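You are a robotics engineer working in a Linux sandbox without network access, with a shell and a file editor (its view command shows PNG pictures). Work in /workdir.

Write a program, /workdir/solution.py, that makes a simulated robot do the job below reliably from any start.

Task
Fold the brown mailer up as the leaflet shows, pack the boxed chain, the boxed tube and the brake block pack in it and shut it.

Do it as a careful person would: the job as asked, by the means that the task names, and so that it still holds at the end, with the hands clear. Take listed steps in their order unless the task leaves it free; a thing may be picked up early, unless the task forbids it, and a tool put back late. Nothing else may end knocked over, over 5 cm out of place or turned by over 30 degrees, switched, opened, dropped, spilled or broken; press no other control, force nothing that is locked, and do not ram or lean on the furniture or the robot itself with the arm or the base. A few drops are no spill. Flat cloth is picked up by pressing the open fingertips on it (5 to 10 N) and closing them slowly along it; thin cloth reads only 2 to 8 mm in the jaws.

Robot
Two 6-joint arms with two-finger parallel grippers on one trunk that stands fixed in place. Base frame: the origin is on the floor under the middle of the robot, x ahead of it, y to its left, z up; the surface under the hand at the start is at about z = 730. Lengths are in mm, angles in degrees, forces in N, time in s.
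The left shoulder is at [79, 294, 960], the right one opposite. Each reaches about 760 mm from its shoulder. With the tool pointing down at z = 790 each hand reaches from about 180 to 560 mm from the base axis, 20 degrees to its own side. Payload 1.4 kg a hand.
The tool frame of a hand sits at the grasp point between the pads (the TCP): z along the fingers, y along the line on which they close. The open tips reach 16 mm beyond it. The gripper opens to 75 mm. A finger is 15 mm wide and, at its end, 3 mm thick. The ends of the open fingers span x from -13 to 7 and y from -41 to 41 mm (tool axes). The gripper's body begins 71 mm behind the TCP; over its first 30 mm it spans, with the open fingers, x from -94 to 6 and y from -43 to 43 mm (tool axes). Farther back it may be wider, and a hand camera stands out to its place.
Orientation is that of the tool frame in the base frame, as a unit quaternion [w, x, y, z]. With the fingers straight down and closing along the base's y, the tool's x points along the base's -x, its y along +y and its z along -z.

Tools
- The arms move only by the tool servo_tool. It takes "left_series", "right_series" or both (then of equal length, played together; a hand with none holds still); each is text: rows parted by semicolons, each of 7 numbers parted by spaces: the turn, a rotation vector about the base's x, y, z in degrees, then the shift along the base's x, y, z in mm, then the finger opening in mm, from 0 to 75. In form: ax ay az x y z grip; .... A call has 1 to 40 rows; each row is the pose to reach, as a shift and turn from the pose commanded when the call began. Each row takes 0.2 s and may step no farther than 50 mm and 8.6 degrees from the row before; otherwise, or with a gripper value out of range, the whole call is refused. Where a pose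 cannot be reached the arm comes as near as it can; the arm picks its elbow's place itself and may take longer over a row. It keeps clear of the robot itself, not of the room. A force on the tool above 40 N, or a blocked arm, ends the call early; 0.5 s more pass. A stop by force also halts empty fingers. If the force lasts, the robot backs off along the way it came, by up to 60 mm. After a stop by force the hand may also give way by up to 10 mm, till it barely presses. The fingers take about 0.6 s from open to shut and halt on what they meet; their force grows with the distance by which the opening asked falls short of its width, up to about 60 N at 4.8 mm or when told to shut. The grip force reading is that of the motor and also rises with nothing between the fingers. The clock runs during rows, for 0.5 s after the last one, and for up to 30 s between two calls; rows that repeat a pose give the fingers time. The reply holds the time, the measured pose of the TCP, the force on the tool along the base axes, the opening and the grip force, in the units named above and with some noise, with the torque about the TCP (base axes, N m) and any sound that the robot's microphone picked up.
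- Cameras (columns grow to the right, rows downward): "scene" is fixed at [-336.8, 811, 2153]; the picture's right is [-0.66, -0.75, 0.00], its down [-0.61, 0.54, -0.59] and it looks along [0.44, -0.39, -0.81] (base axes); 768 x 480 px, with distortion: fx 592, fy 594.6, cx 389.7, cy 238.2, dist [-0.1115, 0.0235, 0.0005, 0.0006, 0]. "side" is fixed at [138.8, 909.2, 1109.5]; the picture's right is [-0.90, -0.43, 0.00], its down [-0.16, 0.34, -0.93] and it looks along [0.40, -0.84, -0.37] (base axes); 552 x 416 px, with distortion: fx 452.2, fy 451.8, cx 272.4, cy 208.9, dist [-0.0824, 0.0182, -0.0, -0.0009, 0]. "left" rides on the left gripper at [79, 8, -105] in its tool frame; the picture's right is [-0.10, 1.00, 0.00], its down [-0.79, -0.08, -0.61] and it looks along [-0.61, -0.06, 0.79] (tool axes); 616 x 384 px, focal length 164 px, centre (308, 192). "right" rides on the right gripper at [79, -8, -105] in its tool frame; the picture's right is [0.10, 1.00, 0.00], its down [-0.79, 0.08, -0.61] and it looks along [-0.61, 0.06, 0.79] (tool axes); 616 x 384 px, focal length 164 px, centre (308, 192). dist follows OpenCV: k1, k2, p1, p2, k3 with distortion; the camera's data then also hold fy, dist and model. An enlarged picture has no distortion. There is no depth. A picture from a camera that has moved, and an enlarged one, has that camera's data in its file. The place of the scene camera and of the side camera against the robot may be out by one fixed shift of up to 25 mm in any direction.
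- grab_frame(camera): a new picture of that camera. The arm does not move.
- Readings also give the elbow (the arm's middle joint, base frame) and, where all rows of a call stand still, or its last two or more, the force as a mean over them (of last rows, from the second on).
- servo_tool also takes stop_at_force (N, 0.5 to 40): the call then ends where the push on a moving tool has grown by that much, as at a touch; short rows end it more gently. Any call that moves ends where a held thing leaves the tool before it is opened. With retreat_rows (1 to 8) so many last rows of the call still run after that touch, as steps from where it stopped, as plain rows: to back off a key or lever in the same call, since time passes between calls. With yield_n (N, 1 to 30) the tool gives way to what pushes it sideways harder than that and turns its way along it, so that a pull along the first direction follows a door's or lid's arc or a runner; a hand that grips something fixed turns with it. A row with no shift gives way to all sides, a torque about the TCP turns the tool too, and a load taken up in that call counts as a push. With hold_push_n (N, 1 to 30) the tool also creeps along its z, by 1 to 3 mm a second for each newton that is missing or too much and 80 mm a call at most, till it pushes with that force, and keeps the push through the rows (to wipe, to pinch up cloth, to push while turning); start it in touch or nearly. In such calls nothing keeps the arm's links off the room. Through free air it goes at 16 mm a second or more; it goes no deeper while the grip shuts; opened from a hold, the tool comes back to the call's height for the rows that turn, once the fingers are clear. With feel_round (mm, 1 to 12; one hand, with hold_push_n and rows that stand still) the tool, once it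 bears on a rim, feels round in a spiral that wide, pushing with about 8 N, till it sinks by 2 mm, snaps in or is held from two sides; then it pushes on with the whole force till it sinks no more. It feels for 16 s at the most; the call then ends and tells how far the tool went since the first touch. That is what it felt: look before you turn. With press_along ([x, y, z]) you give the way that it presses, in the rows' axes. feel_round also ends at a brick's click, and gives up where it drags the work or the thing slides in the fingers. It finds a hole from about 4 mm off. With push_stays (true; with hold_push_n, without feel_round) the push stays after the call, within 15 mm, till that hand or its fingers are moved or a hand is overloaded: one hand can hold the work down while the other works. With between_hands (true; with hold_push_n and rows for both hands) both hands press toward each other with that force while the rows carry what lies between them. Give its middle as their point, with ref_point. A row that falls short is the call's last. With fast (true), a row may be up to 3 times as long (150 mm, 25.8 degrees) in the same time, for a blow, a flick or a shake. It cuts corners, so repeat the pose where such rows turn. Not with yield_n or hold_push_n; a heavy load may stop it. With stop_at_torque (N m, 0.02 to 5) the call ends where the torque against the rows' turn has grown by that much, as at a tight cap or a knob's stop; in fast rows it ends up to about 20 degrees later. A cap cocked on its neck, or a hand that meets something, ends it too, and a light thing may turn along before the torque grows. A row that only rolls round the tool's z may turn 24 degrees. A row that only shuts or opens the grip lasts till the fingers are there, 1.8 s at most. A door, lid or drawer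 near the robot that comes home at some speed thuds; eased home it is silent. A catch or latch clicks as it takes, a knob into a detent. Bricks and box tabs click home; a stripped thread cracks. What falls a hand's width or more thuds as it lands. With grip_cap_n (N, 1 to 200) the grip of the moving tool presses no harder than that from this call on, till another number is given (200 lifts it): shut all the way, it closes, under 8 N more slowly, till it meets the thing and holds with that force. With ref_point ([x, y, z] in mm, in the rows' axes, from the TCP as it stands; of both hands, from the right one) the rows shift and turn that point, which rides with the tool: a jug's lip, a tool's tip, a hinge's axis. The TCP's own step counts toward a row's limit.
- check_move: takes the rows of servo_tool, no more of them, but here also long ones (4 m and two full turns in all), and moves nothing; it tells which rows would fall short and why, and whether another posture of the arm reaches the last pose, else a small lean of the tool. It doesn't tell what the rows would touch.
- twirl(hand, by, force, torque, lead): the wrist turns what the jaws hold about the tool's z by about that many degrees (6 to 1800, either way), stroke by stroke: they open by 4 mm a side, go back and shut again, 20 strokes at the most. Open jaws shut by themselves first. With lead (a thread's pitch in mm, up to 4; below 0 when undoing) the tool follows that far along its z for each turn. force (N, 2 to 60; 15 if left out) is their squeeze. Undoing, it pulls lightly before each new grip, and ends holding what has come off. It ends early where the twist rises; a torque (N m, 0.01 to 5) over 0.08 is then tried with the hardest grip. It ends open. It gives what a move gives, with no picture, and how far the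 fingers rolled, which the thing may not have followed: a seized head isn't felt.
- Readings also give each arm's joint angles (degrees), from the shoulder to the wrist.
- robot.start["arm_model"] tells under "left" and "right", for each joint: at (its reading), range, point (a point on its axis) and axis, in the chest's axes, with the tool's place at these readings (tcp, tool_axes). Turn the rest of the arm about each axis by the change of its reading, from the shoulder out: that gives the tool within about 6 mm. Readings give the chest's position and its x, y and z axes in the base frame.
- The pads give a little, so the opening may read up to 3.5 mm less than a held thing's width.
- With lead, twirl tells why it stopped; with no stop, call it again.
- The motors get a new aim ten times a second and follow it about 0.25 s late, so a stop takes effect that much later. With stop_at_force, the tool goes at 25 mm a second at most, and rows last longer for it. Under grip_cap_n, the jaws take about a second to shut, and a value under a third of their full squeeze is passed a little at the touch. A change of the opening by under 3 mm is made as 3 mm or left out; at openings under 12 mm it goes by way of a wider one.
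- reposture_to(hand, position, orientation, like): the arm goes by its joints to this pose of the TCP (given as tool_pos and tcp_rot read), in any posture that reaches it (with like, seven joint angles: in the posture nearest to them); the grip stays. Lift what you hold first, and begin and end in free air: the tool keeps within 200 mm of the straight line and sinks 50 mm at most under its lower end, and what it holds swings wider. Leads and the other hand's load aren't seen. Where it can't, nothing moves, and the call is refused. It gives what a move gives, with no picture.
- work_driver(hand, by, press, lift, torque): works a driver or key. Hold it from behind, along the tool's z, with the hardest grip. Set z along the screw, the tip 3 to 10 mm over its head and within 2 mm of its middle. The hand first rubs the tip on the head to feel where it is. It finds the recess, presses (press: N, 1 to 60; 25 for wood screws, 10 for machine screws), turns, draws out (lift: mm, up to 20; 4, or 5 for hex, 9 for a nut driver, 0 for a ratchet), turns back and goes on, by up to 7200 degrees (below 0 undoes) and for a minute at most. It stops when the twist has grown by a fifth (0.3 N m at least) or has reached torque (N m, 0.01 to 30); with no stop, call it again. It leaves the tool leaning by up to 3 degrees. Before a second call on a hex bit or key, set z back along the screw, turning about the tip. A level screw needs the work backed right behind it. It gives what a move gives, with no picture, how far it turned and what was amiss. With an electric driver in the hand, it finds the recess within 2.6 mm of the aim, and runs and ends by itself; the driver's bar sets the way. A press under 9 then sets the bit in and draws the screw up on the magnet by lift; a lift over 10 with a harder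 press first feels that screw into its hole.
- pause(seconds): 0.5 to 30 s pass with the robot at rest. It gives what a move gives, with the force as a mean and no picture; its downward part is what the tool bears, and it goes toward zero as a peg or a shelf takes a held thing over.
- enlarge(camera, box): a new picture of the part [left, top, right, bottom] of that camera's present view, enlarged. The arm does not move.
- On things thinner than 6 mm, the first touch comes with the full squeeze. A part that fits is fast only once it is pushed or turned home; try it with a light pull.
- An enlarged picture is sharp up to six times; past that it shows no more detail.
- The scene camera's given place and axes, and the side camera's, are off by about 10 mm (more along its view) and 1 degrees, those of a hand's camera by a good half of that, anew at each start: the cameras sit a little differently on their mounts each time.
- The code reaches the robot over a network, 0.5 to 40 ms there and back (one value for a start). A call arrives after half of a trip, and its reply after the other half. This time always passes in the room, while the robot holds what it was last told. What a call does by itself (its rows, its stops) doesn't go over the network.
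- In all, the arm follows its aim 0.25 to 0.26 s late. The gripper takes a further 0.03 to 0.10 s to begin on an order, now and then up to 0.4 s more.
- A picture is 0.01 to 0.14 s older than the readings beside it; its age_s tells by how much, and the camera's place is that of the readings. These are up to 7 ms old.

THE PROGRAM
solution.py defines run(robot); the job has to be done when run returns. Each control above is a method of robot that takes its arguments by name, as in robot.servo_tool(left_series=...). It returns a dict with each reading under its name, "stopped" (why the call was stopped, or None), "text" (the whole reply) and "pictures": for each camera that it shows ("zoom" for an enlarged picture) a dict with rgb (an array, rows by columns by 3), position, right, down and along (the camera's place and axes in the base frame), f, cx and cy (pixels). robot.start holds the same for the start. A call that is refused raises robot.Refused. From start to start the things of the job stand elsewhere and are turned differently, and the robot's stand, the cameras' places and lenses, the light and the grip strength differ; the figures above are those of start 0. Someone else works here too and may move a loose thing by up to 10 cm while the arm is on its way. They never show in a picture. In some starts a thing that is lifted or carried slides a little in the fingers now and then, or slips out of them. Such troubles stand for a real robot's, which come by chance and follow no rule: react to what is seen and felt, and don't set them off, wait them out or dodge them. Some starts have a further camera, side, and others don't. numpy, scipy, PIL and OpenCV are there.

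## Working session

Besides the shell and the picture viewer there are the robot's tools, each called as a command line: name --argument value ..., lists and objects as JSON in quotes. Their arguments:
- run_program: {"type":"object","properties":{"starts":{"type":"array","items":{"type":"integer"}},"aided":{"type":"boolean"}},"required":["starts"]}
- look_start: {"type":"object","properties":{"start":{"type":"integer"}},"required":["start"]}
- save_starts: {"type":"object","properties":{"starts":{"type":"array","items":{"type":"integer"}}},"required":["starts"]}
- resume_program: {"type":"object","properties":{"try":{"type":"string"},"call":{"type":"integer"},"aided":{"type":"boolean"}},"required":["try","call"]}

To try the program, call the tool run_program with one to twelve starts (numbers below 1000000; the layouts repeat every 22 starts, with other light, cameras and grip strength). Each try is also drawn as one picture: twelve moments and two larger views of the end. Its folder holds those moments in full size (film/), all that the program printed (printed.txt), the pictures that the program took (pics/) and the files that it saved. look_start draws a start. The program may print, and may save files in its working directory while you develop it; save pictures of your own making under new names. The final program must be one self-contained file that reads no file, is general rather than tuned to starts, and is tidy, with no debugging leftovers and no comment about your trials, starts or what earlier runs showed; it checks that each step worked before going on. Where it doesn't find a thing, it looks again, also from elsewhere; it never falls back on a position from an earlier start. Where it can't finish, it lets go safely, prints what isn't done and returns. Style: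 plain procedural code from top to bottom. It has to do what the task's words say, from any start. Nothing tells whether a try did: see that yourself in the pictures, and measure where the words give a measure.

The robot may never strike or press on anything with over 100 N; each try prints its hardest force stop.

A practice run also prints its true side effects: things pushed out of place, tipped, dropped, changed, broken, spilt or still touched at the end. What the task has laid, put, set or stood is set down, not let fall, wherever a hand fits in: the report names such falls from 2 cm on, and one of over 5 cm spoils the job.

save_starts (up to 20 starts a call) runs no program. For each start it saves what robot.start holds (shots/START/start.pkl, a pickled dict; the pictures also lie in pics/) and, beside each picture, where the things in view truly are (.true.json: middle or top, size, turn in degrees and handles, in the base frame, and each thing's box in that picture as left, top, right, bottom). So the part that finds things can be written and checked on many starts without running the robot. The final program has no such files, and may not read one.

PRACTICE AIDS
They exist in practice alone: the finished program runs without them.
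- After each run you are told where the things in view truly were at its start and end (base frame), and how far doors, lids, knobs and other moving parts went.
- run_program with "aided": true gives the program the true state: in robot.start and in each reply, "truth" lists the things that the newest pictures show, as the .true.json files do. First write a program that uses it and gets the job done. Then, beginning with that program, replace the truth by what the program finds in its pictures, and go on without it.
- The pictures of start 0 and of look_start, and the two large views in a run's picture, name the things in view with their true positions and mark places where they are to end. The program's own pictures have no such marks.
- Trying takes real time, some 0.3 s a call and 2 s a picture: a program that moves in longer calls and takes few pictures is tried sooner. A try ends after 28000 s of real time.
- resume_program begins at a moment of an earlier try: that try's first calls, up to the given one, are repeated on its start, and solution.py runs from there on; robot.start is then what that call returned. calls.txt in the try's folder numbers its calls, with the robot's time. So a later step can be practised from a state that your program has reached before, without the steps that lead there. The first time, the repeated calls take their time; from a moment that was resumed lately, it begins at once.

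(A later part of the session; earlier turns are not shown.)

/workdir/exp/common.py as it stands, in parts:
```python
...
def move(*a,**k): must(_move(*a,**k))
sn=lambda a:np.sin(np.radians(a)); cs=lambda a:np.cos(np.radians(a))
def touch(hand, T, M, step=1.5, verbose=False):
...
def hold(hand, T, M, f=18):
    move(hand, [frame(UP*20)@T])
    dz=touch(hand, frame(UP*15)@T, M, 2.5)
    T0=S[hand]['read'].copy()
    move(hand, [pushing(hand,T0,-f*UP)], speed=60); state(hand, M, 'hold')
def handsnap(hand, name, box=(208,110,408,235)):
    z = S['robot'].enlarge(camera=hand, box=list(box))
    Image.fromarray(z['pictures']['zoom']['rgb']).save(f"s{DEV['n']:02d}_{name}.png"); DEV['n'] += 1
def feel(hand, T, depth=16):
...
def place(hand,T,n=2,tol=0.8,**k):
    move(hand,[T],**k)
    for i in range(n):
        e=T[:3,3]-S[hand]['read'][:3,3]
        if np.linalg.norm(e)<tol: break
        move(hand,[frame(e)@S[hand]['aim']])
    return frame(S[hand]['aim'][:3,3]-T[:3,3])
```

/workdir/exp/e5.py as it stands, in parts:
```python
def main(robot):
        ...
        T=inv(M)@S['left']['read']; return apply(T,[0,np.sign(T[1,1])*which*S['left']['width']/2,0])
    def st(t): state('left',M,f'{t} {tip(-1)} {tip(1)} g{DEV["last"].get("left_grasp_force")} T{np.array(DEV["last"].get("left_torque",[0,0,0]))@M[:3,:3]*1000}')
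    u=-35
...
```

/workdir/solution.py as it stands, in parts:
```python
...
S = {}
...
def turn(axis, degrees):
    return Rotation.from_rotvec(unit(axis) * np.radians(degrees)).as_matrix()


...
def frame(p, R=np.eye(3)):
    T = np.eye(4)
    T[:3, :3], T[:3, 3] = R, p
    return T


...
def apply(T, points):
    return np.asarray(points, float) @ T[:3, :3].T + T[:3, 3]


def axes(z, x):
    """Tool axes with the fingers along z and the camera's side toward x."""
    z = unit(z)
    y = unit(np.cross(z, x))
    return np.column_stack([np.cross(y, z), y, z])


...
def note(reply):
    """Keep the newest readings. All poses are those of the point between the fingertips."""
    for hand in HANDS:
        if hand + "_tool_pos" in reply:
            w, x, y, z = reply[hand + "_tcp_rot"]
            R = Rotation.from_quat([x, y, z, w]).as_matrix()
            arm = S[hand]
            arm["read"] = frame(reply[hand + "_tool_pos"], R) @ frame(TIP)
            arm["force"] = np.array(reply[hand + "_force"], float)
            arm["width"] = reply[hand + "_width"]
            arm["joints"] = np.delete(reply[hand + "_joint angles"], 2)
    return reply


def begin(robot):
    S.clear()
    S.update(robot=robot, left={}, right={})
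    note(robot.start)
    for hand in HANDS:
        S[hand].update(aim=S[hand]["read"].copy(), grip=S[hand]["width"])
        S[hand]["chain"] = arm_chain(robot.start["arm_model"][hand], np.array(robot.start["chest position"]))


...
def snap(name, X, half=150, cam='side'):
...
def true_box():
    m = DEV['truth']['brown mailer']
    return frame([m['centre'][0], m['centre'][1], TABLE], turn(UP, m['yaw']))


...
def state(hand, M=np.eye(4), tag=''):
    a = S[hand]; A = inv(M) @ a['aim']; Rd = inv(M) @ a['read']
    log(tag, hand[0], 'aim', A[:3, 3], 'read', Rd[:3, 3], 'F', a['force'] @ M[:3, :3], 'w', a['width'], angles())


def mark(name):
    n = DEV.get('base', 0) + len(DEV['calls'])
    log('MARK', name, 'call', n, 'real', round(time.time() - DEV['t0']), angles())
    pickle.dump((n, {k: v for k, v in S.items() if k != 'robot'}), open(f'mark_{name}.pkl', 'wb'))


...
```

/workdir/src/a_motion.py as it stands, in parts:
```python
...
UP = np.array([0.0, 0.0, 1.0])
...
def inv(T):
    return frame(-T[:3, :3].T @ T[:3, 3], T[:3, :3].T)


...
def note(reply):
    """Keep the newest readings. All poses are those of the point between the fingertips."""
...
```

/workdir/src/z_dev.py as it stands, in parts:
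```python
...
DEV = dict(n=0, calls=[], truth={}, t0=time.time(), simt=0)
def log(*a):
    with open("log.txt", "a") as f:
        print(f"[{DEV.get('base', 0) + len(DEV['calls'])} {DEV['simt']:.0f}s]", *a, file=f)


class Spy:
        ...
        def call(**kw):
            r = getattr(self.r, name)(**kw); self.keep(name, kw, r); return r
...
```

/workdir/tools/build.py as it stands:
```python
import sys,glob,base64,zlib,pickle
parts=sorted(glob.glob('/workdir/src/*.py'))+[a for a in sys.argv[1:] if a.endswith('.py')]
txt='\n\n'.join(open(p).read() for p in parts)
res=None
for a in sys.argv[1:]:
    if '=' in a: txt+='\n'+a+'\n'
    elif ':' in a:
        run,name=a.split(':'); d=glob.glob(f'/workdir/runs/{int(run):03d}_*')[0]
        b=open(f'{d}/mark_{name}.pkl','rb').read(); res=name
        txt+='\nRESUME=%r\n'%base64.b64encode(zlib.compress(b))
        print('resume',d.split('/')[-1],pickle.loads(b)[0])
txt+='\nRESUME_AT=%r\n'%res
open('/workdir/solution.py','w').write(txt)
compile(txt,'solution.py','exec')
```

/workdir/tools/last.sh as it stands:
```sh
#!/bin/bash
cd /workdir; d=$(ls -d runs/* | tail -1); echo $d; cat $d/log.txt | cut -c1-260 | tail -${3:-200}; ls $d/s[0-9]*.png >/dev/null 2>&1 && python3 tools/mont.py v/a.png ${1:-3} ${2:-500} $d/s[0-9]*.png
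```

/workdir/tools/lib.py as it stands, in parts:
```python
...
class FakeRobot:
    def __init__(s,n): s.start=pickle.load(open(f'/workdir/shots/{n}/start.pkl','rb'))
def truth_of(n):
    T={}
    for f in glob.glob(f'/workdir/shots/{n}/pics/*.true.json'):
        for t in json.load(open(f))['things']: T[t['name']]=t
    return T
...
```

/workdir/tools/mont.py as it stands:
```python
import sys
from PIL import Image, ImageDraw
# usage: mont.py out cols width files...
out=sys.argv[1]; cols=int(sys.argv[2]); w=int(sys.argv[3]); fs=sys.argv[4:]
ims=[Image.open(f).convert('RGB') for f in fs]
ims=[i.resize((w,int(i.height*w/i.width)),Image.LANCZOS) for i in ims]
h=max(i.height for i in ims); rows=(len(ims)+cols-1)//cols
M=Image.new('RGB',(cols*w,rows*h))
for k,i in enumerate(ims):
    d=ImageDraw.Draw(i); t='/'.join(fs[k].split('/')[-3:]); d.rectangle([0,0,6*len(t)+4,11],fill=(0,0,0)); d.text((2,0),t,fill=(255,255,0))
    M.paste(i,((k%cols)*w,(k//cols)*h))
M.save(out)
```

```bash
cd /workdir; cat > tools/dry.py <<'EOF'
# kinematic dry run of solution.py: python3 tools/dry.py START
import sys,os,glob,json,pickle,numpy as np
from scipy.spatial.transform import Rotation
G={}
exec(compile(open('/workdir/solution.py').read(),'solution.py','exec'),G)
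class Dry:
    class Refused(Exception): pass
    def __init__(s,n):
        s.start=pickle.load(open(f'/workdir/shots/{n}/start.pkl','rb'))
        T={}
        for f in glob.glob(f'/workdir/shots/{n}/pics/*.true.json'):
            for t in json.load(open(f))['things']: T[t['name']]=t
        s.start['truth']=list(T.values()); s.t=0; s.n=0; s.a={}
        for h in ('left','right'):
            ch=G['arm_chain'](s.start['arm_model'][h],np.array(s.start['chest position']))
            q=np.delete(s.start[h+'_joint angles'],2)
            w,x,y,z=s.start[h+'_tcp_rot']
            s.a[h]=dict(ch=ch,q=q,T=G['frame'](s.start[h+'_tool_pos'],Rotation.from_quat([x,y,z,w]).as_matrix()),w=75.)
    def reply(s,**k):
        r=dict(stopped=None,text='',time=s.t,truth=s.start['truth'],pictures={})
        for h,a in s.a.items():
            x,y,z,w=Rotation.from_matrix(a['T'][:3,:3]).as_quat()
            r.update({h+'_tool_pos':a['T'][:3,3].tolist(),h+'_tcp_rot':[w,x,y,z],h+'_force':[0,0,s.push(h)],h+'_torque':[0,0,0],h+'_width':a['w'],h+'_grasp_force':0,h+'_joint angles':np.insert(a['q'],2,0).tolist()})
        r.update(k); return r
    def push(s,h):
        a=s.a[h]; return 2.5*max(0,730-G['apply'](a['T'],[[0,a['w']/2,16],[0,-a['w']/2,16]])[:,2].min())
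    def servo_tool(s,stop_at_force=None,**k):
        s.n+=1; T0={h:s.a[h]['T'].copy() for h in s.a}; worst={}
        rows={h:[list(map(float,r.split())) for r in k[h+'_series'].split(';')] for h in s.a if h+'_series' in k}
        for i in range(len(next(iter(rows.values())))):
            s.t+=.2
            for h in rows:
                r=rows[h][i]; a=s.a[h]
                a['T']=G['frame'](T0[h][:3,3]+r[3:6],G['from_rotvec'](np.array(r[:3]))@T0[h][:3,:3]); a['w']=r[6]
                q,m=G['inverse'](a['ch'],a['T']@G['frame'](G['TIP']),a['q'])
                if m>-50: a['q']=q
                m=min(m,170-q[2])
                if m<worst.get(h,(8,))[0]: worst[h]=(round(m),i,q.round())
                if stop_at_force and s.push(h)>stop_at_force: return s.reply(stopped='touch')
        s.t+=.5
        if worst: G['log']('!!! MARGIN',worst)
        return s.reply()
    def pause(s,seconds): s.t+=seconds; return s.reply()
    def grab_frame(s,camera): return dict(pictures={camera:s.start['pictures'].get(camera,s.start['pictures']['scene'])})
    def enlarge(s,camera,box): return dict(pictures={'zoom':s.start['pictures']['scene']})
os.makedirs('/tmp/dry',exist_ok=True); os.chdir('/tmp/dry')
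if os.path.exists('log.txt'): os.remove('log.txt')
G['run'](Dry(int(sys.argv[1])))
L=open('log.txt').read().splitlines()
if len(sys.argv)>2: print('\n'.join(l[:200] for l in L))
else:
    for i,l in enumerate(L):
        if '!!!' in l: print(l[:200],'|',L[i+1][:60])
        elif not l.startswith('[') or 'File' in l: print(l[:200])
    print(L[-1])
EOF
python3 tools/dry.py 16
cat > exp/e6.py <<'EOF'
def main(robot):
    begin(robot)
    M = true_box()
    def P(p, z=(0,0,-1), x=(0,-1,0)): return M @ frame(p, axes(z, x))
    def H(u,z,a,w):   # lower finger at u,z ; fingers point to -u by a
        R=axes((-sn(a),0,-cs(a)),(0,-1,0)); s=np.sign(R[0,1])
        return M@frame([u,0,z],R)@frame([0,-s*w/2,0])
    def st(t): state('right',M,t)
    S['left']['grip']=0
    move('left',[P([-50,10,100])])
    hold('left', P([-50,10,0]), M, 22)
    M=true_box()
    move('right', [H(238,120,55,30),H(238,10,55,30)], grip=30)
    z0=6+touch('right', H(238,6,55,30), M, step=1.5)
    for u in (228,224,220,215,210):
        move('right', [H(u,z0-1,55,30)], speed=20); st(u)
    def arc(th,r,off,a,w=30): return H(98.3+r*cs(th)+off*sn(th), z0+r*sn(th)-off*cs(th),a,w)
    for th in (10,20,30,40):
        move('right', [arc(th,108,0,55-th*0.6)], speed=60); st(th)
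    move('right', [arc(55,108,0,20)], speed=60); st(55)
    snap('a', apply(M,[120,0,30]), 160, 'side')
    snap('a', apply(M,[120,0,30]), 160, 'scene')
    mark('up')
    for th in (40,30,20,10):
        move('right', [arc(th,108,0,55-th*0.6)], speed=60); st(th)
EOF
python3 tools/build.py exp/common.py exp/e6.py; python3 tools/dry.py 16
```

```text
[0 0s] !!! MARGIN {'left': (-135, 13, array([-22.,  78.,  25., 116.,  49., -52.]))} | [10 14s] touch r aim [30.  10.  -2.5] read [30.  10.  -2.5] 
[11 16s] !!! MARGIN {'left': (-132, 0, array([-22.,  89.,  25., 104.,  49., -52.]))} | [12 17s] !!! MARGIN {'left': (-132, 0, array([-22.,  89.,  2
[12 17s] !!! MARGIN {'left': (-132, 0, array([-22.,  89.,  25., 104.,  49., -52.]))} | [13 18s] !!! MARGIN {'left': (-132, 0, array([-22.,  89.,  2
[13 18s] !!! MARGIN {'left': (-132, 0, array([-22.,  89.,  25., 104.,  49., -52.]))} | [14 19s] !!! MARGIN {'left': (-132, 0, array([-22.,  89.,  2
[14 19s] !!! MARGIN {'left': (-132, 0, array([-22.,  89.,  25., 104.,  49., -52.]))} | [15 19s] !!! MARGIN {'left': (-132, 0, array([-22.,  89.,  2
[15 19s] !!! MARGIN {'left': (-132, 0, array([-22.,  89.,  25., 104.,  49., -52.]))} | [16 20s] !!! MARGIN {'left': (-132, 0, array([-22.,  90.,  2
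[16 20s] !!! MARGIN {'left': (-132, 0, array([-22.,  90.,  25., 104.,  49., -52.]))} | [17 21s] touch l aim [-229.4   -0.    10.8] read [-229.4   -
[17 21s] !!! MARGIN {'left': (-130, 0, array([-22.,  90.,  25., 104.,  49., -52.]))} | [18 22s] -228 l aim [-219.4   -0.    10.3] read [-219.4   -0
[18 22s] !!! MARGIN {'left': (-124, 0, array([-21.,  90.,  25., 103.,  49., -51.]))} | [19 22s] -224 l aim [-215.4   -0.    10.3] read [-215.4   -0
[19 22s] !!! MARGIN {'left': (-121, 0, array([-21.,  90.,  25., 103.,  48., -51.]))} | [20 23s] -220 l aim [-211.4   -0.    10.3] read [-211.4    0
[20 23s] !!! MARGIN {'left': (-120, 0, array([-20.,  90.,  25., 103.,  48., -50.]))} | [21 24s] -215 l aim [-206.4   -0.    10.3] read [-206.4    0
[21 24s] !!! MARGIN {'left': (-117, 0, array([-20.,  90.,  25., 103.,  48., -50.]))} | [22 25s] -210 l aim [-201.4   -0.    10.3] read [-201.4    0
[22 25s] !!! MARGIN {'left': (-104, 0, array([-19.,  88.,  25., 101.,  50., -47.]))} | [23 26s] 10 l aim [-194.4    0.    28.8] read [-194.4   -0. 
[23 26s] !!! MARGIN {'left': (-83, 0, array([-17.,  84.,  25.,  97.,  55., -41.]))} | [24 27s] 20 l aim [-188.1    0.    45.4] read [-188.1   -0. 
[24 27s] !!! MARGIN {'left': (-62, 0, array([-14.,  76.,  33.,  90.,  60., -35.]))} | [25 28s] 30 l aim [-179.    -0.    60.8] read [-179.    -0. 
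[25 28s] !!! MARGIN {'left': (1, 0, array([-11.,  72.,  33.,  87.,  66., -30.]))} | [26 29s] 40 l aim [-167.2    0.    74.3] read [-167.2   -0. 
[26 29s] !!! MARGIN {'left': (5, 0, array([-10.,  69.,  40.,  83.,  68., -28.]))} | [27 29s] 45 l aim [-169.    -0.    69.8] read [-169.    -0. 
[27 29s] !!! MARGIN {'left': (-6, 1, array([-11.,  76.,  28.,  94.,  59., -32.]))} | [28 30s] 55 l aim [-149.9   -0.    72.8] read [-149.9   -0. 
[30 30s] !!! MARGIN {'left': (1, 0, array([-10.,  70.,  37.,  87.,  64., -29.]))} | [31 31s] 40 l aim [-167.2    0.    74.3] read [-167.2   -0. 
[31 31s] !!! MARGIN {'left': (-51, 1, array([-13.,  83.,  14.,  98.,  63., -32.]))} | [32 32s] 30 l aim [-179.    -0.    60.8] read [-179.    -0. 
[32 32s] !!! MARGIN {'left': (-71, 1, array([-15.,  77.,  34.,  90.,  57., -37.]))} | [33 33s] 20 l aim [-188.1    0.    45.4] read [-188.1   -0. 
[33 33s] !!! MARGIN {'left': (-89, 1, array([-18.,  81.,  34.,  93.,  52., -43.]))} | [34 34s] 10 l aim [-194.4    0.    28.8] read [-194.4   -0. 
[34 34s] real time 1.0690364837646484
[0 0s] !!! MARGIN {'left': (8, 0, array([38., 14., 85., 80., 90., 36.]))} | [10 9s] touch l aim [-50.   10.   -2.5] read [-50.   10.   -
[34 30s] real time 0.6843974590301514
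```

run_program --starts '[16]' --aided true

```text
start 16: the program ran to its end; ended at 30 s after 33 calls; force stops 0; side effects: spares mailer is still touched; picture: runs/019_start16/film.png
truly, at the start (base frame, mm): brown mailer middle [445.0, 162.0, 731.0], turned -106.0 degrees; boxed chain middle [477.0, -334.0, 749.0], turned -146.0 degrees; brown mailer inside top [449.0, 161.0, 733.0], turned -106.0 degrees; boxed tube middle [521.0, -403.0, 755.0], turned -149.0 degrees; brake block pack middle [436.0, -270.0, 748.0], turned -147.0 degrees; bicycle spares board middle [478.0, -335.0, 734.0], turned -147.0 degrees; brown mailer right front ear middle [327.0, 70.0, 731.0], turned to -0.0 degrees (shut 90.0, open 0.0); brown mailer front wall middle [360.0, 187.0, 731.0], turned to 0.0 degrees (shut 90.0, open 0.0); brown mailer right inner wall middle [391.0, -26.0, 731.0], turned to 0.0 degrees (shut 90.0, open 0.0); brown mailer right outer wall middle [410.0, 38.0, 731.0], turned to -0.0 degrees (shut 90.0, open 0.0); brown mailer right wall top middle [400.0, 6.0, 731.0], turned to 0.0 degrees (shut 90.0, open 0.0); brown mailer right back ear middle [497.0, 21.0, 731.0], turned to 0.0 degrees (shut 90.0, open 0.0); brown mailer left front ear middle [394.0, 303.0, 731.0], turned to -0.0 degrees (shut 90.0, open 0.0); brown mailer back wall middle [532.0, 137.0, 731.0], turned to -0.0 degrees (shut 90.0, open 0.0); brown mailer left outer wall middle [481.0, 286.0, 731.0], turned to -0.0 degrees (shut 90.0, open 0.0); brown mailer right lid wing middle [587.0, 8.0, 731.0], turned to 0.0 degrees (shut 90.0, open 0.0)
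truly, at the end (base frame, mm): brown mailer middle [448.0, 170.0, 731.0], turned -107.0 degrees; boxed chain middle [477.0, -334.0, 749.0], turned -146.0 degrees; brown mailer inside top [452.0, 168.0, 733.0], turned -107.0 degrees; boxed tube middle [521.0, -403.0, 755.0], turned -149.0 degrees; brake block pack middle [436.0, -270.0, 748.0], turned -147.0 degrees; brown mailer right inner wall middle [392.0, -18.0, 732.0], turned to -0.0 degrees (shut 90.0, open 0.0); brown mailer right wall top middle [401.0, 14.0, 732.0], turned to -0.1 degrees (shut 90.0, open 0.0); brown mailer left outer wall middle [485.0, 293.0, 732.0], turned to 0.0 degrees (shut 90.0, open 0.0); brown mailer back wall middle [534.0, 144.0, 731.0], turned to 0.0 degrees (shut 90.0, open 0.0); brown mailer right outer wall middle [411.0, 46.0, 732.0], turned to 0.1 degrees (shut 90.0, open 0.0); brown mailer left back ear middle [567.0, 260.0, 732.0], turned to 0.0 degrees (shut 90.0, open 0.0); brown mailer front wall middle [363.0, 195.0, 732.0], turned to 0.0 degrees (shut 90.0, open 0.0); brown mailer left wall top middle [495.0, 326.0, 732.0], turned to -0.0 degrees (shut 90.0, open 0.0); brown mailer left front ear middle [398.0, 311.0, 732.0], turned to 0.0 degrees (shut 90.0, open 0.0); brown mailer right back ear middle [498.0, 28.0, 732.0], turned to 0.0 degrees (shut 90.0, open 0.0); brown mailer right front ear middle [329.0, 79.0, 732.0], turned to 0.0 degrees (shut 90.0, open 0.0)
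truly, parts that move: brown mailer right front ear turns from 90 (shut) to 0 (open) degrees: -0 at the start, -0 to -0 on the way, 0 at the end; brown mailer front wall turns from 90 (shut) to 0 (open) degrees: 0 at the start, 0 to 0 on the way, 0 at the end; brown mailer right inner wall turns from 90 (shut) to 0 (open) degrees: 0 at the start, 0 to 0.2 on the way, -0 at the end; brown mailer right outer wall turns from 90 (shut) to 0 (open) degrees: -0 at the start, -0 to 0.1 on the way, 0.1 at the end; brown mailer right wall top turns from 90 (shut) to 0 (open) degrees: 0 at the start, -0.1 to 0.2 on the way, -0.1 at the end; brown mailer right back ear turns from 90 (shut) to 0 (open) degrees: 0 at the start, 0 to 0 on the way, 0 at the end; brown mailer left front ear turns from 90 (shut) to 0 (open) degrees: -0 at the start, -0 to -0 on the way, 0 at the end; brown mailer back wall turns from 90 (shut) to 0 (open) degrees: -0 at the start, -0 to -0 on the way, 0 at the end
```

```bash
cd /workdir; tools/last.sh 2 700
```

```text
runs/019_start16
[11 10s] touch l aim [-50.  10.  -5.] read [-49.7  10.2   0.8] F [-0.4 -5.   8.3] w 0.0 M445,162,731,-106,t0 
[12 11s] hold l aim [-49.6  19.2 -16.6] read [-49.8  10.   -1.3] F [-0.4  2.8 24.4] w 0.0 M445,162,731,-106,t0 
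[17 17s] touch r aim [229.4   0.   13.8] read [230.   -1.8  18.9] F [ 8.4  0.9 12.1] w 30.2 M445,162,731,-106,t0 
[18 18s] 228 r aim [219.4  -0.   18.5] read [221.2  -0.8  19.9] F [ 8.7 -1.4  7.1] w 30.2 M445,162,731,-106,t0 
[19 18s] 224 r aim [215.4   0.   18.5] read [217.2  -0.7  19.9] F [ 6.5 -1.9  6.7] w 30.2 M445,162,731,-106,t0 
[20 19s] 220 r aim [211.4   0.   18.5] read [213.7  -1.3  19.8] F [ 9.3 -2.7  9.3] w 30.2 M445,162,731,-106,t0 
[21 20s] 215 r aim [206.4  -0.   18.5] read [209.9  -1.8  19.7] F [12.  -3.3 10.3] w 30.4 M447,165,731,-106,t0 
[22 21s] 210 r aim [201.4   0.   18.5] read [206.1  -3.3  19.8] F [14.5 -3.  11.5] w 30.4 M448,169,731,-107,t0 
[23 22s] 10 r aim [194.8  -0.   37.3] read [192.    1.1  39.1] F [-0.3  0.1 -4.1] w 30.4 M448,170,731,-107,t0 
[24 23s] 20 r aim [188.8  -0.   54.4] read [185.    1.5  55.7] F [ 0.1  0.1 -4.5] w 30.4 M448,170,731,-107,t0 
[25 24s] 30 r aim [179.9   0.   70.3] read [175.8   1.4  70.4] F [-0.4  0.2 -4.5] w 30.4 M448,170,731,-107,t0 
[26 24s] 40 r aim [168.2  -0.   84.4] read [162.7   3.   87.6] F [ 2.2 -3.3 -1. ] w 30.4 M448,170,731,-107,t0 
[27 26s] 55 r aim [146.2   0.  100.8] read [139.    3.3 103.9] F [ 4.9 -5.   1.3] w 30.4 M448,170,731,-107,t0 
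[29 26s] MARK up call 29 real 44 M448,170,731,-107,t0 
[30 27s] 40 r aim [168.2  -0.   84.4] read [175.5  -3.   78.9] F [-4.5  5.2 -2.8] w 30.4 M448,170,731,-107,t0 
[31 28s] 30 r aim [179.9   0.   70.3] read [185.4  -2.7  65.2] F [-3.7  4.7 -3.4] w 30.4 M448,170,731,-107,t0 
[32 29s] 20 r aim [188.8  -0.   54.4] read [192.5  -1.9  52.6] F [ 0.6 -0.2  2.4] w 30.4 M448,170,731,-107,t0 
[33 30s] 10 r aim [194.8  -0.   37.3] read [196.6   0.4  35.9] F [0.  0.3 4.1] w 30.4 M448,170,731,-107,t0 
[33 30s] real time 50.18582248687744
```

```bash
cd /workdir; cat > exp/e5.py <<'EOF'
def main(robot):
    begin(robot)
    M = true_box()
    def H(p,a,which,w):   # finger 'which' (+1: toward +v) at p, hand's top leaning toward +v by a
        R=axes((0,-sn(a),-cs(a)),(-1,0,0)); s=np.sign(R[1,1])*which
        return M@frame(p,R)@frame([0,-s*w/2,0])
    def tip(which):
        T=inv(M)@S['left']['read']; return apply(T,[0,np.sign(T[1,1])*which*S['left']['width']/2,0])
    def st(t): state('left',M,f'{t} {tip(-1)} {tip(1)} g{DEV["last"].get("left_grasp_force")} T{np.array(DEV["last"].get("left_torque",[0,0,0]))@M[:3,:3]*1000}')
    u=-35
    move('left',[H([u,-127,60],0,-1,75)],grip=75)
    a0=-5; zB=2.8
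    B=[u,-49,zB]
    D=place('left',frame(6*UP)@H(B,a0,1,75),speed=60); st('above')
    K=dict(hold_push_n=22,press_along=[0,0,-1])
    move('left',[],rest=6,**K); st('press'); log(DEV['last']['text'][-700:])
    move('left',[],grip=0,rest=1,grip_cap_n=8); st('shut')
    handsnap('left','shut')
    w=S['left']['width']
    for a in (5,10,15,20,30):
        move('left',[D@frame(6*UP)@H(B,a0+b,1,w)@frame([0,np.sign((inv(M)@S['left']['read'])[1,1])*(w-75)/2,0]) for b in (a-2.5,a)],speed=30,**K); st(a)
    log(DEV['last']['text'][-700:])
    handsnap('left','up')
    snap('up', apply(M,[0,-60,30]), 120, 'side')
    mark('up')
    move('left',[],grip=75,rest=3); st('open')
    move('left',[frame(60*UP)@S['left']['aim']]); st('away')
    mark('away')
EOF
python3 tools/build.py exp/common.py exp/e5.py
```

```text
(no output)
```

run_program --starts '[16]' --aided true

```text
start 16: the program ran to its end; ended at 23 s after 16 calls; force stops 0; side effects: none; picture: runs/020_start16/film.png
truly, at the start (base frame, mm): brown mailer middle [445.0, 162.0, 731.0], turned -106.0 degrees; boxed chain middle [477.0, -334.0, 749.0], turned -146.0 degrees; brown mailer inside top [449.0, 161.0, 733.0], turned -106.0 degrees; boxed tube middle [521.0, -403.0, 755.0], turned -149.0 degrees; brake block pack middle [436.0, -270.0, 748.0], turned -147.0 degrees; bicycle spares board middle [478.0, -335.0, 734.0], turned -147.0 degrees; brown mailer right front ear middle [327.0, 70.0, 731.0], turned to -0.0 degrees (shut 90.0, open 0.0); brown mailer front wall middle [360.0, 187.0, 731.0], turned to 0.0 degrees (shut 90.0, open 0.0); brown mailer right inner wall middle [391.0, -26.0, 731.0], turned to 0.0 degrees (shut 90.0, open 0.0); brown mailer right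 outer wall middle [410.0, 38.0, 731.0], turned to -0.0 degrees (shut 90.0, open 0.0); brown mailer right wall top middle [400.0, 6.0, 731.0], turned to 0.0 degrees (shut 90.0, open 0.0); brown mailer right back ear middle [497.0, 21.0, 731.0], turned to 0.0 degrees (shut 90.0, open 0.0); brown mailer left front ear middle [394.0, 303.0, 731.0], turned to -0.0 degrees (shut 90.0, open 0.0); brown mailer back wall middle [532.0, 137.0, 731.0], turned to -0.0 degrees (shut 90.0, open 0.0); brown mailer left outer wall middle [481.0, 286.0, 731.0], turned to -0.0 degrees (shut 90.0, open 0.0); brown mailer right lid wing middle [587.0, 8.0, 731.0], turned to 0.0 degrees (shut 90.0, open 0.0)
truly, at the end (base frame, mm): brown mailer middle [434.0, 169.0, 732.0], turned -106.0 degrees; boxed chain middle [477.0, -334.0, 749.0], turned -146.0 degrees; brown mailer inside top [438.0, 168.0, 733.0], turned -106.0 degrees; boxed tube middle [521.0, -403.0, 755.0], turned -149.0 degrees; brake block pack middle [436.0, -270.0, 748.0], turned -147.0 degrees; brown mailer front wall middle [349.0, 194.0, 732.0], turned to 0.0 degrees (shut 90.0, open 0.0); brown mailer left front ear middle [383.0, 310.0, 732.0], turned to 0.0 degrees (shut 90.0, open 0.0); brown mailer left outer wall middle [470.0, 293.0, 732.0], turned to -0.0 degrees (shut 90.0, open 0.0); brown mailer left wall top middle [480.0, 326.0, 732.0], turned to -0.0 degrees (shut 90.0, open 0.0); brown mailer back wall middle [521.0, 144.0, 732.0], turned to -0.0 degrees (shut 90.0, open 0.0); brown mailer right front ear middle [316.0, 78.0, 732.0], turned to 0.0 degrees (shut 90.0, open 0.0); brown mailer left back ear middle [553.0, 261.0, 732.0], turned to 0.0 degrees (shut 90.0, open 0.0); brown mailer left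 inner wall middle [489.0, 358.0, 732.0], turned to -0.0 degrees (shut 90.0, open 0.0); brown mailer right outer wall middle [399.0, 45.0, 732.0], turned to 0.0 degrees (shut 90.0, open 0.0); brown mailer right wall top middle [389.0, 13.0, 732.0], turned to -0.0 degrees (shut 90.0, open 0.0); brown mailer right back ear middle [485.0, 29.0, 732.0], turned to 0.0 degrees (shut 90.0, open 0.0)
truly, parts that move: brown mailer right front ear turns from 90 (shut) to 0 (open) degrees: -0 at the start, -0 to -0 on the way, 0 at the end; brown mailer front wall turns from 90 (shut) to 0 (open) degrees: 0 at the start, 0 to 11.1 on the way, 0 at the end; brown mailer right inner wall turns from 90 (shut) to 0 (open) degrees: 0 at the start, 0 to 0 on the way, 0 at the end; brown mailer right outer wall turns from 90 (shut) to 0 (open) degrees: -0 at the start, -0 to -0 on the way, 0 at the end; brown mailer right wall top turns from 90 (shut) to 0 (open) degrees: 0 at the start, 0 to 0 on the way, -0 at the end; brown mailer right back ear turns from 90 (shut) to 0 (open) degrees: 0 at the start, 0 to 0 on the way, 0 at the end; brown mailer left front ear turns from 90 (shut) to 0 (open) degrees: -0 at the start, -0 to -0 on the way, 0 at the end; brown mailer back wall turns from 90 (shut) to 0 (open) degrees: -0 at the start, -0 to -0 on the way, -0 at the end
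```

```bash
cd /workdir; tools/last.sh 2 700
```

```text
runs/020_start16
[4 6s] above [ -34.5 -125.5    0.2] [-34.6 -50.8   5.7] g0.1 T[-24.7 -59.1  30. ] l aim [-35.9 -85.5   4.1] read [-34.6 -88.1   2.9] F [ 0.7  5.3 -3.9] w 75.0 M445,162,731,-106,t0 
[5 8s] press [ -35.7 -125.9   -4.6] [-36.2 -51.2   0.8] g0.0 T[-565.9  -58.2  200. ] l aim [-35.9 -85.5   4.1] read [-36.  -88.5  -1.9] F [ 7.1 -0.7 25.3] w 74.9 M445,162,731,-106,t0 
[5 8s] t_mean force: [-2.19, -4.08, 21.2]
left_torque: [0.1, 0.56, 0.2]
left_width: 74.9
left_grasp_force: 0.0
left_joint angles: [22.6, 30.7, 0.0, 126.9, 18.4, 90.8, -83.0]
left_elbow: [203.0, 240.0, 1186.8]
right_tool_pos: [350.3, -253.6, 943.9]
right_tcp_rot: [0.004, -0.005, 1.0, 0.003]
right_force: [0.1, 0.0, -0.2]
right_mean force: [-0.12, -0.15, 0.02]
right_torque: [0.02, 0.01, 0.01]
right_width: 75.0
right_grasp_force: 0.2
right_joint angles: [7.8, 14.3, 0.0, 96.6, 68.6, 89.7, 7.3]
right_elbow: [143.9, -288.0, 1216.0]
left joints allow a turn about the tool's z of: [30.0, -210.0]
chest position: [-0.2, -0.4, 960.1]
chest axes: [[1.0, 0.0, 0.0004], [0.0, 1.0, 0.0003], [-0.0004, -0.0003, 1.0]]
[6 13s] shut [ -35.5 -123.9   -4. ] [-36.9 -56.2   0.9] g6.9 T[ 218.5 -145.4   60. ] l aim [-35.9 -85.5   4.1] read [-36.2 -90.   -1.6] F [ 4.4 -3.7 24.3] w 67.9 M445,162,731,-106,t0 
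[8 14s] 5 [ -35.5 -123.8    1.4] [-37.  -56.    0.6] g5.7 T[703.3 -58.4 -60. ] l aim [-35.9 -85.7   7.4] read [-36.3 -89.9   1. ] F [ 5.1 -7.  19.6] w 67.8 M445,162,731,-106,t0 FW=6
[9 15s] 10 [ -35.7 -123.4    6.4] [-37.1 -56.2  -0. ] g4.3 T[817.3 -56.9 -40. ] l aim [-35.9 -85.5  10.6] read [-36.4 -89.8   3.2] F [ 5.1 -5.8 21.3] w 67.5 M445,162,731,-106,t0 FW=11
[10 18s] 15 [-36.8 -91.1   3.4] [-36.8 -63.5  -0.7] g0.1 T[160.8 -89.1  50. ] l aim [-35.9 -85.1  13.9] read [-36.8 -77.3   1.4] F [ 4.1  3.1 16.6] w 27.9 M442,164,731,-106,t0 
[11 19s] 20 [-37.  -79.7   1.2] [-37.  -67.5  -1.6] g0.1 T[169.  -45.2  70. ] l aim [-35.9 -84.4  17.1] read [-37.  -73.6  -0.2] F [ 3.8  0.4 18.6] w 12.5 M440,165,732,-106,t0 
[12 20s] 30 [-37.8 -73.4  -2.1] [-37.8 -73.4  -2.1] g43.6 T[ 52.2 -37.   60. ] l aim [-35.9 -82.1  23.2] read [-37.8 -73.4  -2.1] F [ 1.4  1.7 12.8] w 0.0 M435,168,732,-106,t0 
[12 20s] ft_tcp_rot: [-0.163, 0.782, 0.592, -0.11]
left_force: [1.3, -1.8, 12.8]
left_torque: [-0.05, -0.04, 0.06]
left_width: 0.0
left_grasp_force: 43.6
left_joint angles: [21.1, 54.0, 0.0, 86.7, 61.9, 89.1, -84.9]
left_elbow: [278.1, 216.1, 1115.1]
right_tool_pos: [350.3, -253.6, 943.9]
right_tcp_rot: [0.004, -0.005, 1.0, 0.003]
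right_force: [0.3, -0.1, 0.0]
right_torque: [0.02, 0.0, -0.01]
right_width: 75.0
right_grasp_force: 0.1
right_joint angles: [7.8, 14.3, 0.0, 96.6, 68.6, 89.7, 7.3]
right_elbow: [143.9, -288.0, 1216.0]
left joints allow a turn about the tool's z of: [30.0, -210.0]
chest position: [0.1, -0.2, 960.1]
chest axes: [[1.0, 0.0, 0.0001], [0.0, 1.0, 0.0001], [-0.0001, -0.0001, 1.0]]
[14 20s] MARK up call 14 real 29 M433,169,732,-106,t0 
[15 22s] open [ -38.9 -138.6   35.9] [-40.5 -75.3  -2.5] g0.1 T[ 421.9 -201.5 -170. ] l aim [-35.9 -82.1  23.2] read [ -39.7 -106.9   16.7] F [ 3.8  6.1 19.7] w 74.1 M432,170,732,-106,t0 
[16 23s] away [ -37.2 -114.4   64.2] [-37.6 -46.1  33.6] g0.0 T[53.5 67.4 10. ] l aim [-35.9 -82.1  83.2] read [-37.4 -80.3  48.9] F [ 0.8  0.9 -2.8] w 74.8 M434,169,732,-106,t0 
[16 23s] MARK away call 16 real 33 M434,169,732,-106,t0 
[16 23s] real time 32.79768395423889
```

```bash
cd /workdir; sed -i 's/hold_push_n=22/hold_push_n=28/; s/grip_cap_n=8/grip_cap_n=14/; s/; log(DEV\[.last.\]\[.text.\]\[-700:\])//; /^    log(DEV/d; s/for a in (5,10,15,20,30)/for a in (5,10,15,20,25,30)/' exp/e5.py; python3 - <<'EOF'
s=open('/workdir/exp/e5.py').read()
s=s.replace("**K); st(a)\n","**K); st(a)\n        if S['left']['width']<55: return\n")
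open('/workdir/exp/e5.py','w').write(s)
EOF
python3 tools/build.py exp/common.py exp/e5.py
```

```text
(no output)
```

run_program --starts '[16]' --aided true

```text
start 16: the program ran to its end; ended at 18 s after 11 calls; force stops 0; side effects: spares mailer is still touched; picture: runs/021_start16/film.png
truly, at the start (base frame, mm): brown mailer middle [445.0, 162.0, 731.0], turned -106.0 degrees; boxed chain middle [477.0, -334.0, 749.0], turned -146.0 degrees; brown mailer inside top [449.0, 161.0, 733.0], turned -106.0 degrees; boxed tube middle [521.0, -403.0, 755.0], turned -149.0 degrees; brake block pack middle [436.0, -270.0, 748.0], turned -147.0 degrees; bicycle spares board middle [478.0, -335.0, 734.0], turned -147.0 degrees; brown mailer right front ear middle [327.0, 70.0, 731.0], turned to -0.0 degrees (shut 90.0, open 0.0); brown mailer front wall middle [360.0, 187.0, 731.0], turned to 0.0 degrees (shut 90.0, open 0.0); brown mailer right inner wall middle [391.0, -26.0, 731.0], turned to 0.0 degrees (shut 90.0, open 0.0); brown mailer right outer wall middle [410.0, 38.0, 731.0], turned to -0.0 degrees (shut 90.0, open 0.0); brown mailer right wall top middle [400.0, 6.0, 731.0], turned to 0.0 degrees (shut 90.0, open 0.0); brown mailer right back ear middle [497.0, 21.0, 731.0], turned to 0.0 degrees (shut 90.0, open 0.0); brown mailer left front ear middle [394.0, 303.0, 731.0], turned to -0.0 degrees (shut 90.0, open 0.0); brown mailer back wall middle [532.0, 137.0, 731.0], turned to -0.0 degrees (shut 90.0, open 0.0); brown mailer left outer wall middle [481.0, 286.0, 731.0], turned to -0.0 degrees (shut 90.0, open 0.0); brown mailer right lid wing middle [587.0, 8.0, 731.0], turned to 0.0 degrees (shut 90.0, open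 0.0)
truly, at the end (base frame, mm): brown mailer middle [444.0, 163.0, 731.0], turned -106.0 degrees; boxed chain middle [477.0, -334.0, 749.0], turned -146.0 degrees; brown mailer inside top [448.0, 162.0, 733.0], turned -106.0 degrees; boxed tube middle [521.0, -403.0, 755.0], turned -149.0 degrees; brake block pack middle [436.0, -270.0, 748.0], turned -147.0 degrees; brown mailer front wall middle [358.0, 188.0, 734.0], turned to 5.1 degrees (shut 90.0, open 0.0); brown mailer left front ear middle [393.0, 304.0, 734.0], turned to 0.0 degrees (shut 90.0, open 0.0); brown mailer left outer wall middle [480.0, 287.0, 732.0], turned to 0.0 degrees (shut 90.0, open 0.0); brown mailer left wall top middle [489.0, 320.0, 732.0], turned to -0.0 degrees (shut 90.0, open 0.0); brown mailer right front ear middle [326.0, 71.0, 734.0], turned to 0.0 degrees (shut 90.0, open 0.0); brown mailer back wall middle [530.0, 138.0, 731.0], turned to -0.0 degrees (shut 90.0, open 0.0); brown mailer left inner wall middle [498.0, 352.0, 732.0], turned to -0.0 degrees (shut 90.0, open 0.0); brown mailer right outer wall middle [408.0, 39.0, 732.0], turned to 0.0 degrees (shut 90.0, open 0.0); brown mailer left back ear middle [562.0, 255.0, 732.0], turned to 0.0 degrees (shut 90.0, open 0.0); brown mailer right wall top middle [399.0, 7.0, 732.0], turned to -0.0 degrees (shut 90.0, open 0.0); brown mailer right back ear middle [495.0, 22.0, 732.0], turned to 0.0 degrees (shut 90.0, open 0.0)
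truly, parts that move: brown mailer right front ear turns from 90 (shut) to 0 (open) degrees: -0 at the start, -0 to -0 on the way, 0 at the end; brown mailer front wall turns from 90 (shut) to 0 (open) degrees: 0 at the start, 0 to 18.3 on the way, 5.1 at the end; brown mailer right inner wall turns from 90 (shut) to 0 (open) degrees: 0 at the start, 0 to 0 on the way, 0 at the end; brown mailer right outer wall turns from 90 (shut) to 0 (open) degrees: -0 at the start, -0 to -0 on the way, 0 at the end; brown mailer right wall top turns from 90 (shut) to 0 (open) degrees: 0 at the start, 0 to 0 on the way, -0 at the end; brown mailer right back ear turns from 90 (shut) to 0 (open) degrees: 0 at the start, 0 to 0 on the way, 0 at the end; brown mailer left front ear turns from 90 (shut) to 0 (open) degrees: -0 at the start, -0 to -0 on the way, 0 at the end; brown mailer back wall turns from 90 (shut) to 0 (open) degrees: -0 at the start, -0 to -0 on the way, -0 at the end
```

```bash
cd /workdir; tools/last.sh 2 700
```

```text
runs/021_start16
[4 6s] above [ -34.6 -122.5    1.5] [-35.2 -47.7   7.7] g0.1 T[-70.  -82.5  10. ] l aim [-36.2 -83.9   4.5] read [-34.9 -85.1   4.6] F [0.4 1.9 0.4] w 75.0 M445,162,731,-106,t0 
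[5 8s] press [ -36.  -126.3   -6.6] [-36.6 -51.6  -1.7] g0.1 T[-122.1 -118.2   80. ] l aim [-36.2 -83.9   4.5] read [-36.3 -88.9  -4.2] F [ 6.8 -4.1 30.5] w 74.9 M445,162,731,-106,t0 
[6 13s] shut [ -35.9 -126.7   -6.6] [-36.5 -53.3  -1.8] g9.5 T[-361.1 -155.6  100. ] l aim [-36.2 -83.9   4.5] read [-36.2 -90.   -4.2] F [ 7.3 -2.7 31.5] w 73.6 M445,162,731,-106,t0 
[8 15s] 5 [ -36.  -124.6   -0. ] [-36.7 -51.4  -1. ] g15.2 T[1026.2 -132.3 -210. ] l aim [-36.2 -84.    7.8] read [-36.4 -88.   -0.5] F [ 8.5 -8.3 29.2] w 73.2 M445,162,731,-106,t0 FW=6
[9 16s] 10 [ -35.8 -123.5    6.2] [-36.4 -51.   -0.8] g13.3 T[1103.1 -110.2 -210. ] l aim [-36.2 -83.9  11. ] read [-36.1 -87.2   2.7] F [ 7.3 -6.1 27.8] w 72.8 M445,162,731,-106,t0 FW=12
[10 17s] 15 [ -35.8 -122.1   12. ] [-36.5 -51.1  -1.3] g10.6 T[1075.6  -86.9 -190. ] l aim [-36.2 -83.5  14.3] read [-36.1 -86.6   5.4] F [ 6.9 -3.2 25.6] w 72.2 M445,162,731,-106,t0 FW=18
[11 18s] 20 [ -36.1 -108.5   12.5] [-36.4 -55.7  -1.8] g0.1 T[ 490.5 -150.6  -60. ] l aim [-36.2 -82.8  17.5] read [-36.3 -82.1   5.4] F [ 4.7  0.7 21.5] w 54.7 M444,163,731,-106,t0 FW=5
[11 18s] real time 25.765178680419922
```

```bash
cd /workdir
cat tools/rect.py; ls runs/002_start0 runs/002_start0/pics runs/003_start0/pics runs/004_start10/pics | head -80
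```

```text
import pickle,numpy as np,cv2
from PIL import Image
def proj(p,X):
    d=np.array(X)-p['position']
    z=d@p['along']
    x=d@p['right']/z; y=d@p['down']/z
    k=p.get('dist',[0]*5); r2=x*x+y*y; s=1+k[0]*r2+k[1]*r2*r2
    u=np.stack([p['cx']+p['f']*x*s,p['cy']+p.get('fy',p['f'])*y*s],-1)
    u[z<1]=-1
    return u
if __name__=='__main__':
    xs=np.arange(1000,50,-3.0); ys=np.arange(650,-550,-3.0)
    G=np.stack(list(np.meshgrid(xs,ys,indexing='ij'))+[np.full((len(xs),len(ys)),731.)],-1)
    T=[]
    for s in range(20):
        st=pickle.load(open(f'shots/{s}/start.pkl','rb'))
        p=st['pictures']['scene']; u=proj(p,G).astype(np.float32)
        im=cv2.remap(p['rgb'],u[...,0],u[...,1],cv2.INTER_LINEAR)
        for x in range(100,1000,100):
            for y in range(-500,700,100):
                cv2.circle(im,(int((650-y)/3),int((1000-x)/3)),2 if (x,y)==(400,0) else 1,(255,0,0) if y==0 else (0,0,255),-1)
        cv2.putText(im,str(s),(5,20),0,0.7,(255,255,0),2)
        T.append(im)
    Image.fromarray(np.vstack([np.hstack(T[i*5:i*5+5]) for i in range(4)])).save('v/a.png')
runs/002_start0:
calls.txt
film
film.png
pics
printed.txt
solution.py
z0.png
z1.png
z2.png
z3.png
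z4.png
z5.png
z6.png
z7.png

runs/002_start0/pics:
000_left.json
000_left.png
000_right.json
000_right.png
000_scene.json
000_scene.png
000_side.json
000_side.png
001_zoom.json
001_zoom.png
002_zoom.json
002_zoom.png
003_zoom.json
003_zoom.png
004_zoom.json
004_zoom.png
005_zoom.json
005_zoom.png
006_zoom.json
006_zoom.png
007_zoom.json
007_zoom.png
008_zoom.json
008_zoom.png

runs/003_start0/pics:
000_left.json
000_left.png
000_right.json
000_right.png
000_scene.json
000_scene.png
000_side.json
000_side.png
002_zoom.json
002_zoom.png
003_zoom.json
003_zoom.png
006_zoom.json
006_zoom.png
007_zoom.json
007_zoom.png
009_zoom.json
009_zoom.png
010_zoom.json
010_zoom.png
011_left.json
011_left.png
014_zoom.json
014_zoom.png
015_zoom.json
015_zoom.png
017_zoom.json
017_zoom.png
018_zoom.json
018_zoom.png
021_zoom.json
021_zoom.png
022_zoom.json
022_zoom.png

runs/004_start10/pics:
000_left.json
```

```bash
cd /workdir; cat > exp/e5.py <<'EOF'
def main(robot):
    begin(robot)
    M = true_box()
    def P(p, z=(0,0,-1), x=(0,-1,0)): return M @ frame(p, axes(z, x))
    def H(p,a,which,w):   # finger 'which' (+1: toward +v) at p, hand's top leaning toward +v by a
        R=axes((0,-sn(a),-cs(a)),(-1,0,0)); s=np.sign(R[1,1])*which
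        return M@frame(p,R)@frame([0,-s*w/2,0])
    def tip(which):
        T=inv(M)@S['left']['read']; return apply(T,[0,np.sign(T[1,1])*which*S['left']['width']/2,0])
    def st(t): state('left',M,f'{t} {tip(-1)} {tip(1)} g{DEV["last"].get("left_grasp_force")}')
    u=-35
    move('left',[P([0,40,170],(0,-0.35,-1))],grip=75); robot.grab_frame(camera='left'); handsnap('left','top',(154,0,462,192))
    move('left',[H([u,-127,60],0,-1,75)],grip=75)
    a0=-5; zB=2.8
    B=[u,-49,zB]
    D=place('left',frame(6*UP)@H(B,a0,1,75),speed=60); st('above')
    K=dict(hold_push_n=28,press_along=[0,0,-1])
    move('left',[],rest=6,**K); st('press')
    move('left',[],grip=0,rest=1,grip_cap_n=14); st('shut')
    w=S['left']['width']
    move('left',[D@frame(6*UP)@H(B,a0+b,1,w)@frame([0,np.sign((inv(M)@S['left']['read'])[1,1])*(w-75)/2,0]) for b in range(3,31,3)],speed=30,**K); st(30)
    handsnap('left','up')
    snap('up', apply(M,[0,-60,30]), 120, 'side')
    if S['left']['width']<55: return
    move('left',[],grip=75,rest=1,grip_cap_n=200); st('open')
    move('left',[frame(70*UP)@S['left']['aim']]); st('away')
    log('offset',S['left']['read'][:3,3]-S['left']['aim'][:3,3])
    S['left']['aim'][2,3]=S['left']['read'][2,3]+1.5
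    S['right']['grip']=0
    hold('right', P([75,10,0],(-0.55,0.25,-1),(0,-1,0)), M, 22)
    M=true_box(); u=-50
    move('left',[H([u,-130,40],-40,-1,0),H([u,-130,7],-40,-1,0)],grip=0); st('front')
    mark('front')
    def arc(th,r,off): return H([u,-59-r*cs(th)-off*sn(th), 1.5+r*sn(th)-off*cs(th)],np.interp(th,[40,80],[-40,-15]),-1,0)
    last=10
    for top in (45,60,90,90,110,130,150):
        move('left', [arc(th,46,4) for th in np.arange(last,top+1,5)], speed=60); state('left', M, top)
        last=max(15,top-60)
        move('left', [arc(th,46,4) for th in np.arange(top,last-1,-10)], speed=60); state('left', M, 'rel')
        if top in (90,130): snap(str(top), apply(M,[0,-60,30]), 120, 'side')
    for i in range(2):
        note(robot.pause(seconds=5)); state('left', M)
EOF
python3 tools/build.py exp/common.py exp/e5.py; sed -i "s/ a\['w'\]=r\[6\]/ a['w']=r[6] if not(r[6]==0 and a['w']>65 and ('grip_cap_n' in k or 'hold_push_n' in k)) else 70/" tools/dry.py; python3 tools/dry.py 16
```

```text
[0 0s] !!! MARGIN {'left': (-111, 8, array([ 19.,  66.,  28., 104.,  89.,   3.]))} | [3 2s] !!! MARGIN {'left': (-95, 0, array([ 20.,  66.,  28.,
[3 2s] !!! MARGIN {'left': (-95, 0, array([ 20.,  66.,  28., 103.,  90.,  -4.]))} | [5 7s] above [ -35.  -123.7    2.3] [-35.  -49.    8.8] g0 l
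[22 24s] !!! MARGIN {'left': (-3, 7, array([ 23.,  15., 173., -47.,  95., -84.]))} | [23 27s] front [ -50.  -130.     5.5] [ -50.  -130.     5.5]
[23 27s] !!! MARGIN {'left': (0, 0, array([ 23.,  34., 170., -63.,  94., -85.]))} | [24 29s] 45 l aim [-50.  -94.4  31.2] read [-50.  -94.4  29.
[24 29s] !!! MARGIN {'left': (4, 3, array([ 22.,  31., 166., -57.,  94., -85.]))} | [25 30s] rel l aim [ -50.  -104.5    9.5] read [ -50.  -104.
[25 30s] !!! MARGIN {'left': (4, 2, array([ 22.,  27., 166., -53.,  94., -85.]))} | [26 33s] 60 l aim [-50.  -85.5  39.3] read [-50.  -85.5  37.
[26 33s] !!! MARGIN {'left': (4, 4, array([ 22.,  29., 166., -55.,  94., -85.]))} | [27 34s] rel l aim [ -50.  -103.6   13.5] read [ -50.  -103.
[27 34s] !!! MARGIN {'left': (4, 2, array([ 22.,  27., 166., -53.,  94., -85.]))} | [28 38s] 90 l aim [-50.  -63.   47.5] read [-50. -63.  46.] 
[28 38s] !!! MARGIN {'left': (4, 6, array([ 22.,  26., 166., -51.,  94., -85.]))} | [29 40s] rel l aim [ -50.  -100.8   21. ] read [ -50.  -100.
[30 40s] !!! MARGIN {'left': (4, 0, array([ 22.,  26., 166., -51.,  94., -85.]))} | [31 43s] 90 l aim [-50.  -63.   47.5] read [-50. -63.  46.] 
[31 43s] !!! MARGIN {'left': (4, 6, array([ 22.,  26., 166., -51.,  94., -85.]))} | [32 45s] rel l aim [ -50.  -100.8   21. ] read [ -50.  -100.
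[33 45s] !!! MARGIN {'left': (4, 0, array([ 22.,  26., 166., -51.,  94., -85.]))} | [34 49s] 110 l aim [-50.  -47.   46.1] read [-50.  -47.   44
[42 73s] real time 1.8740925788879395
```

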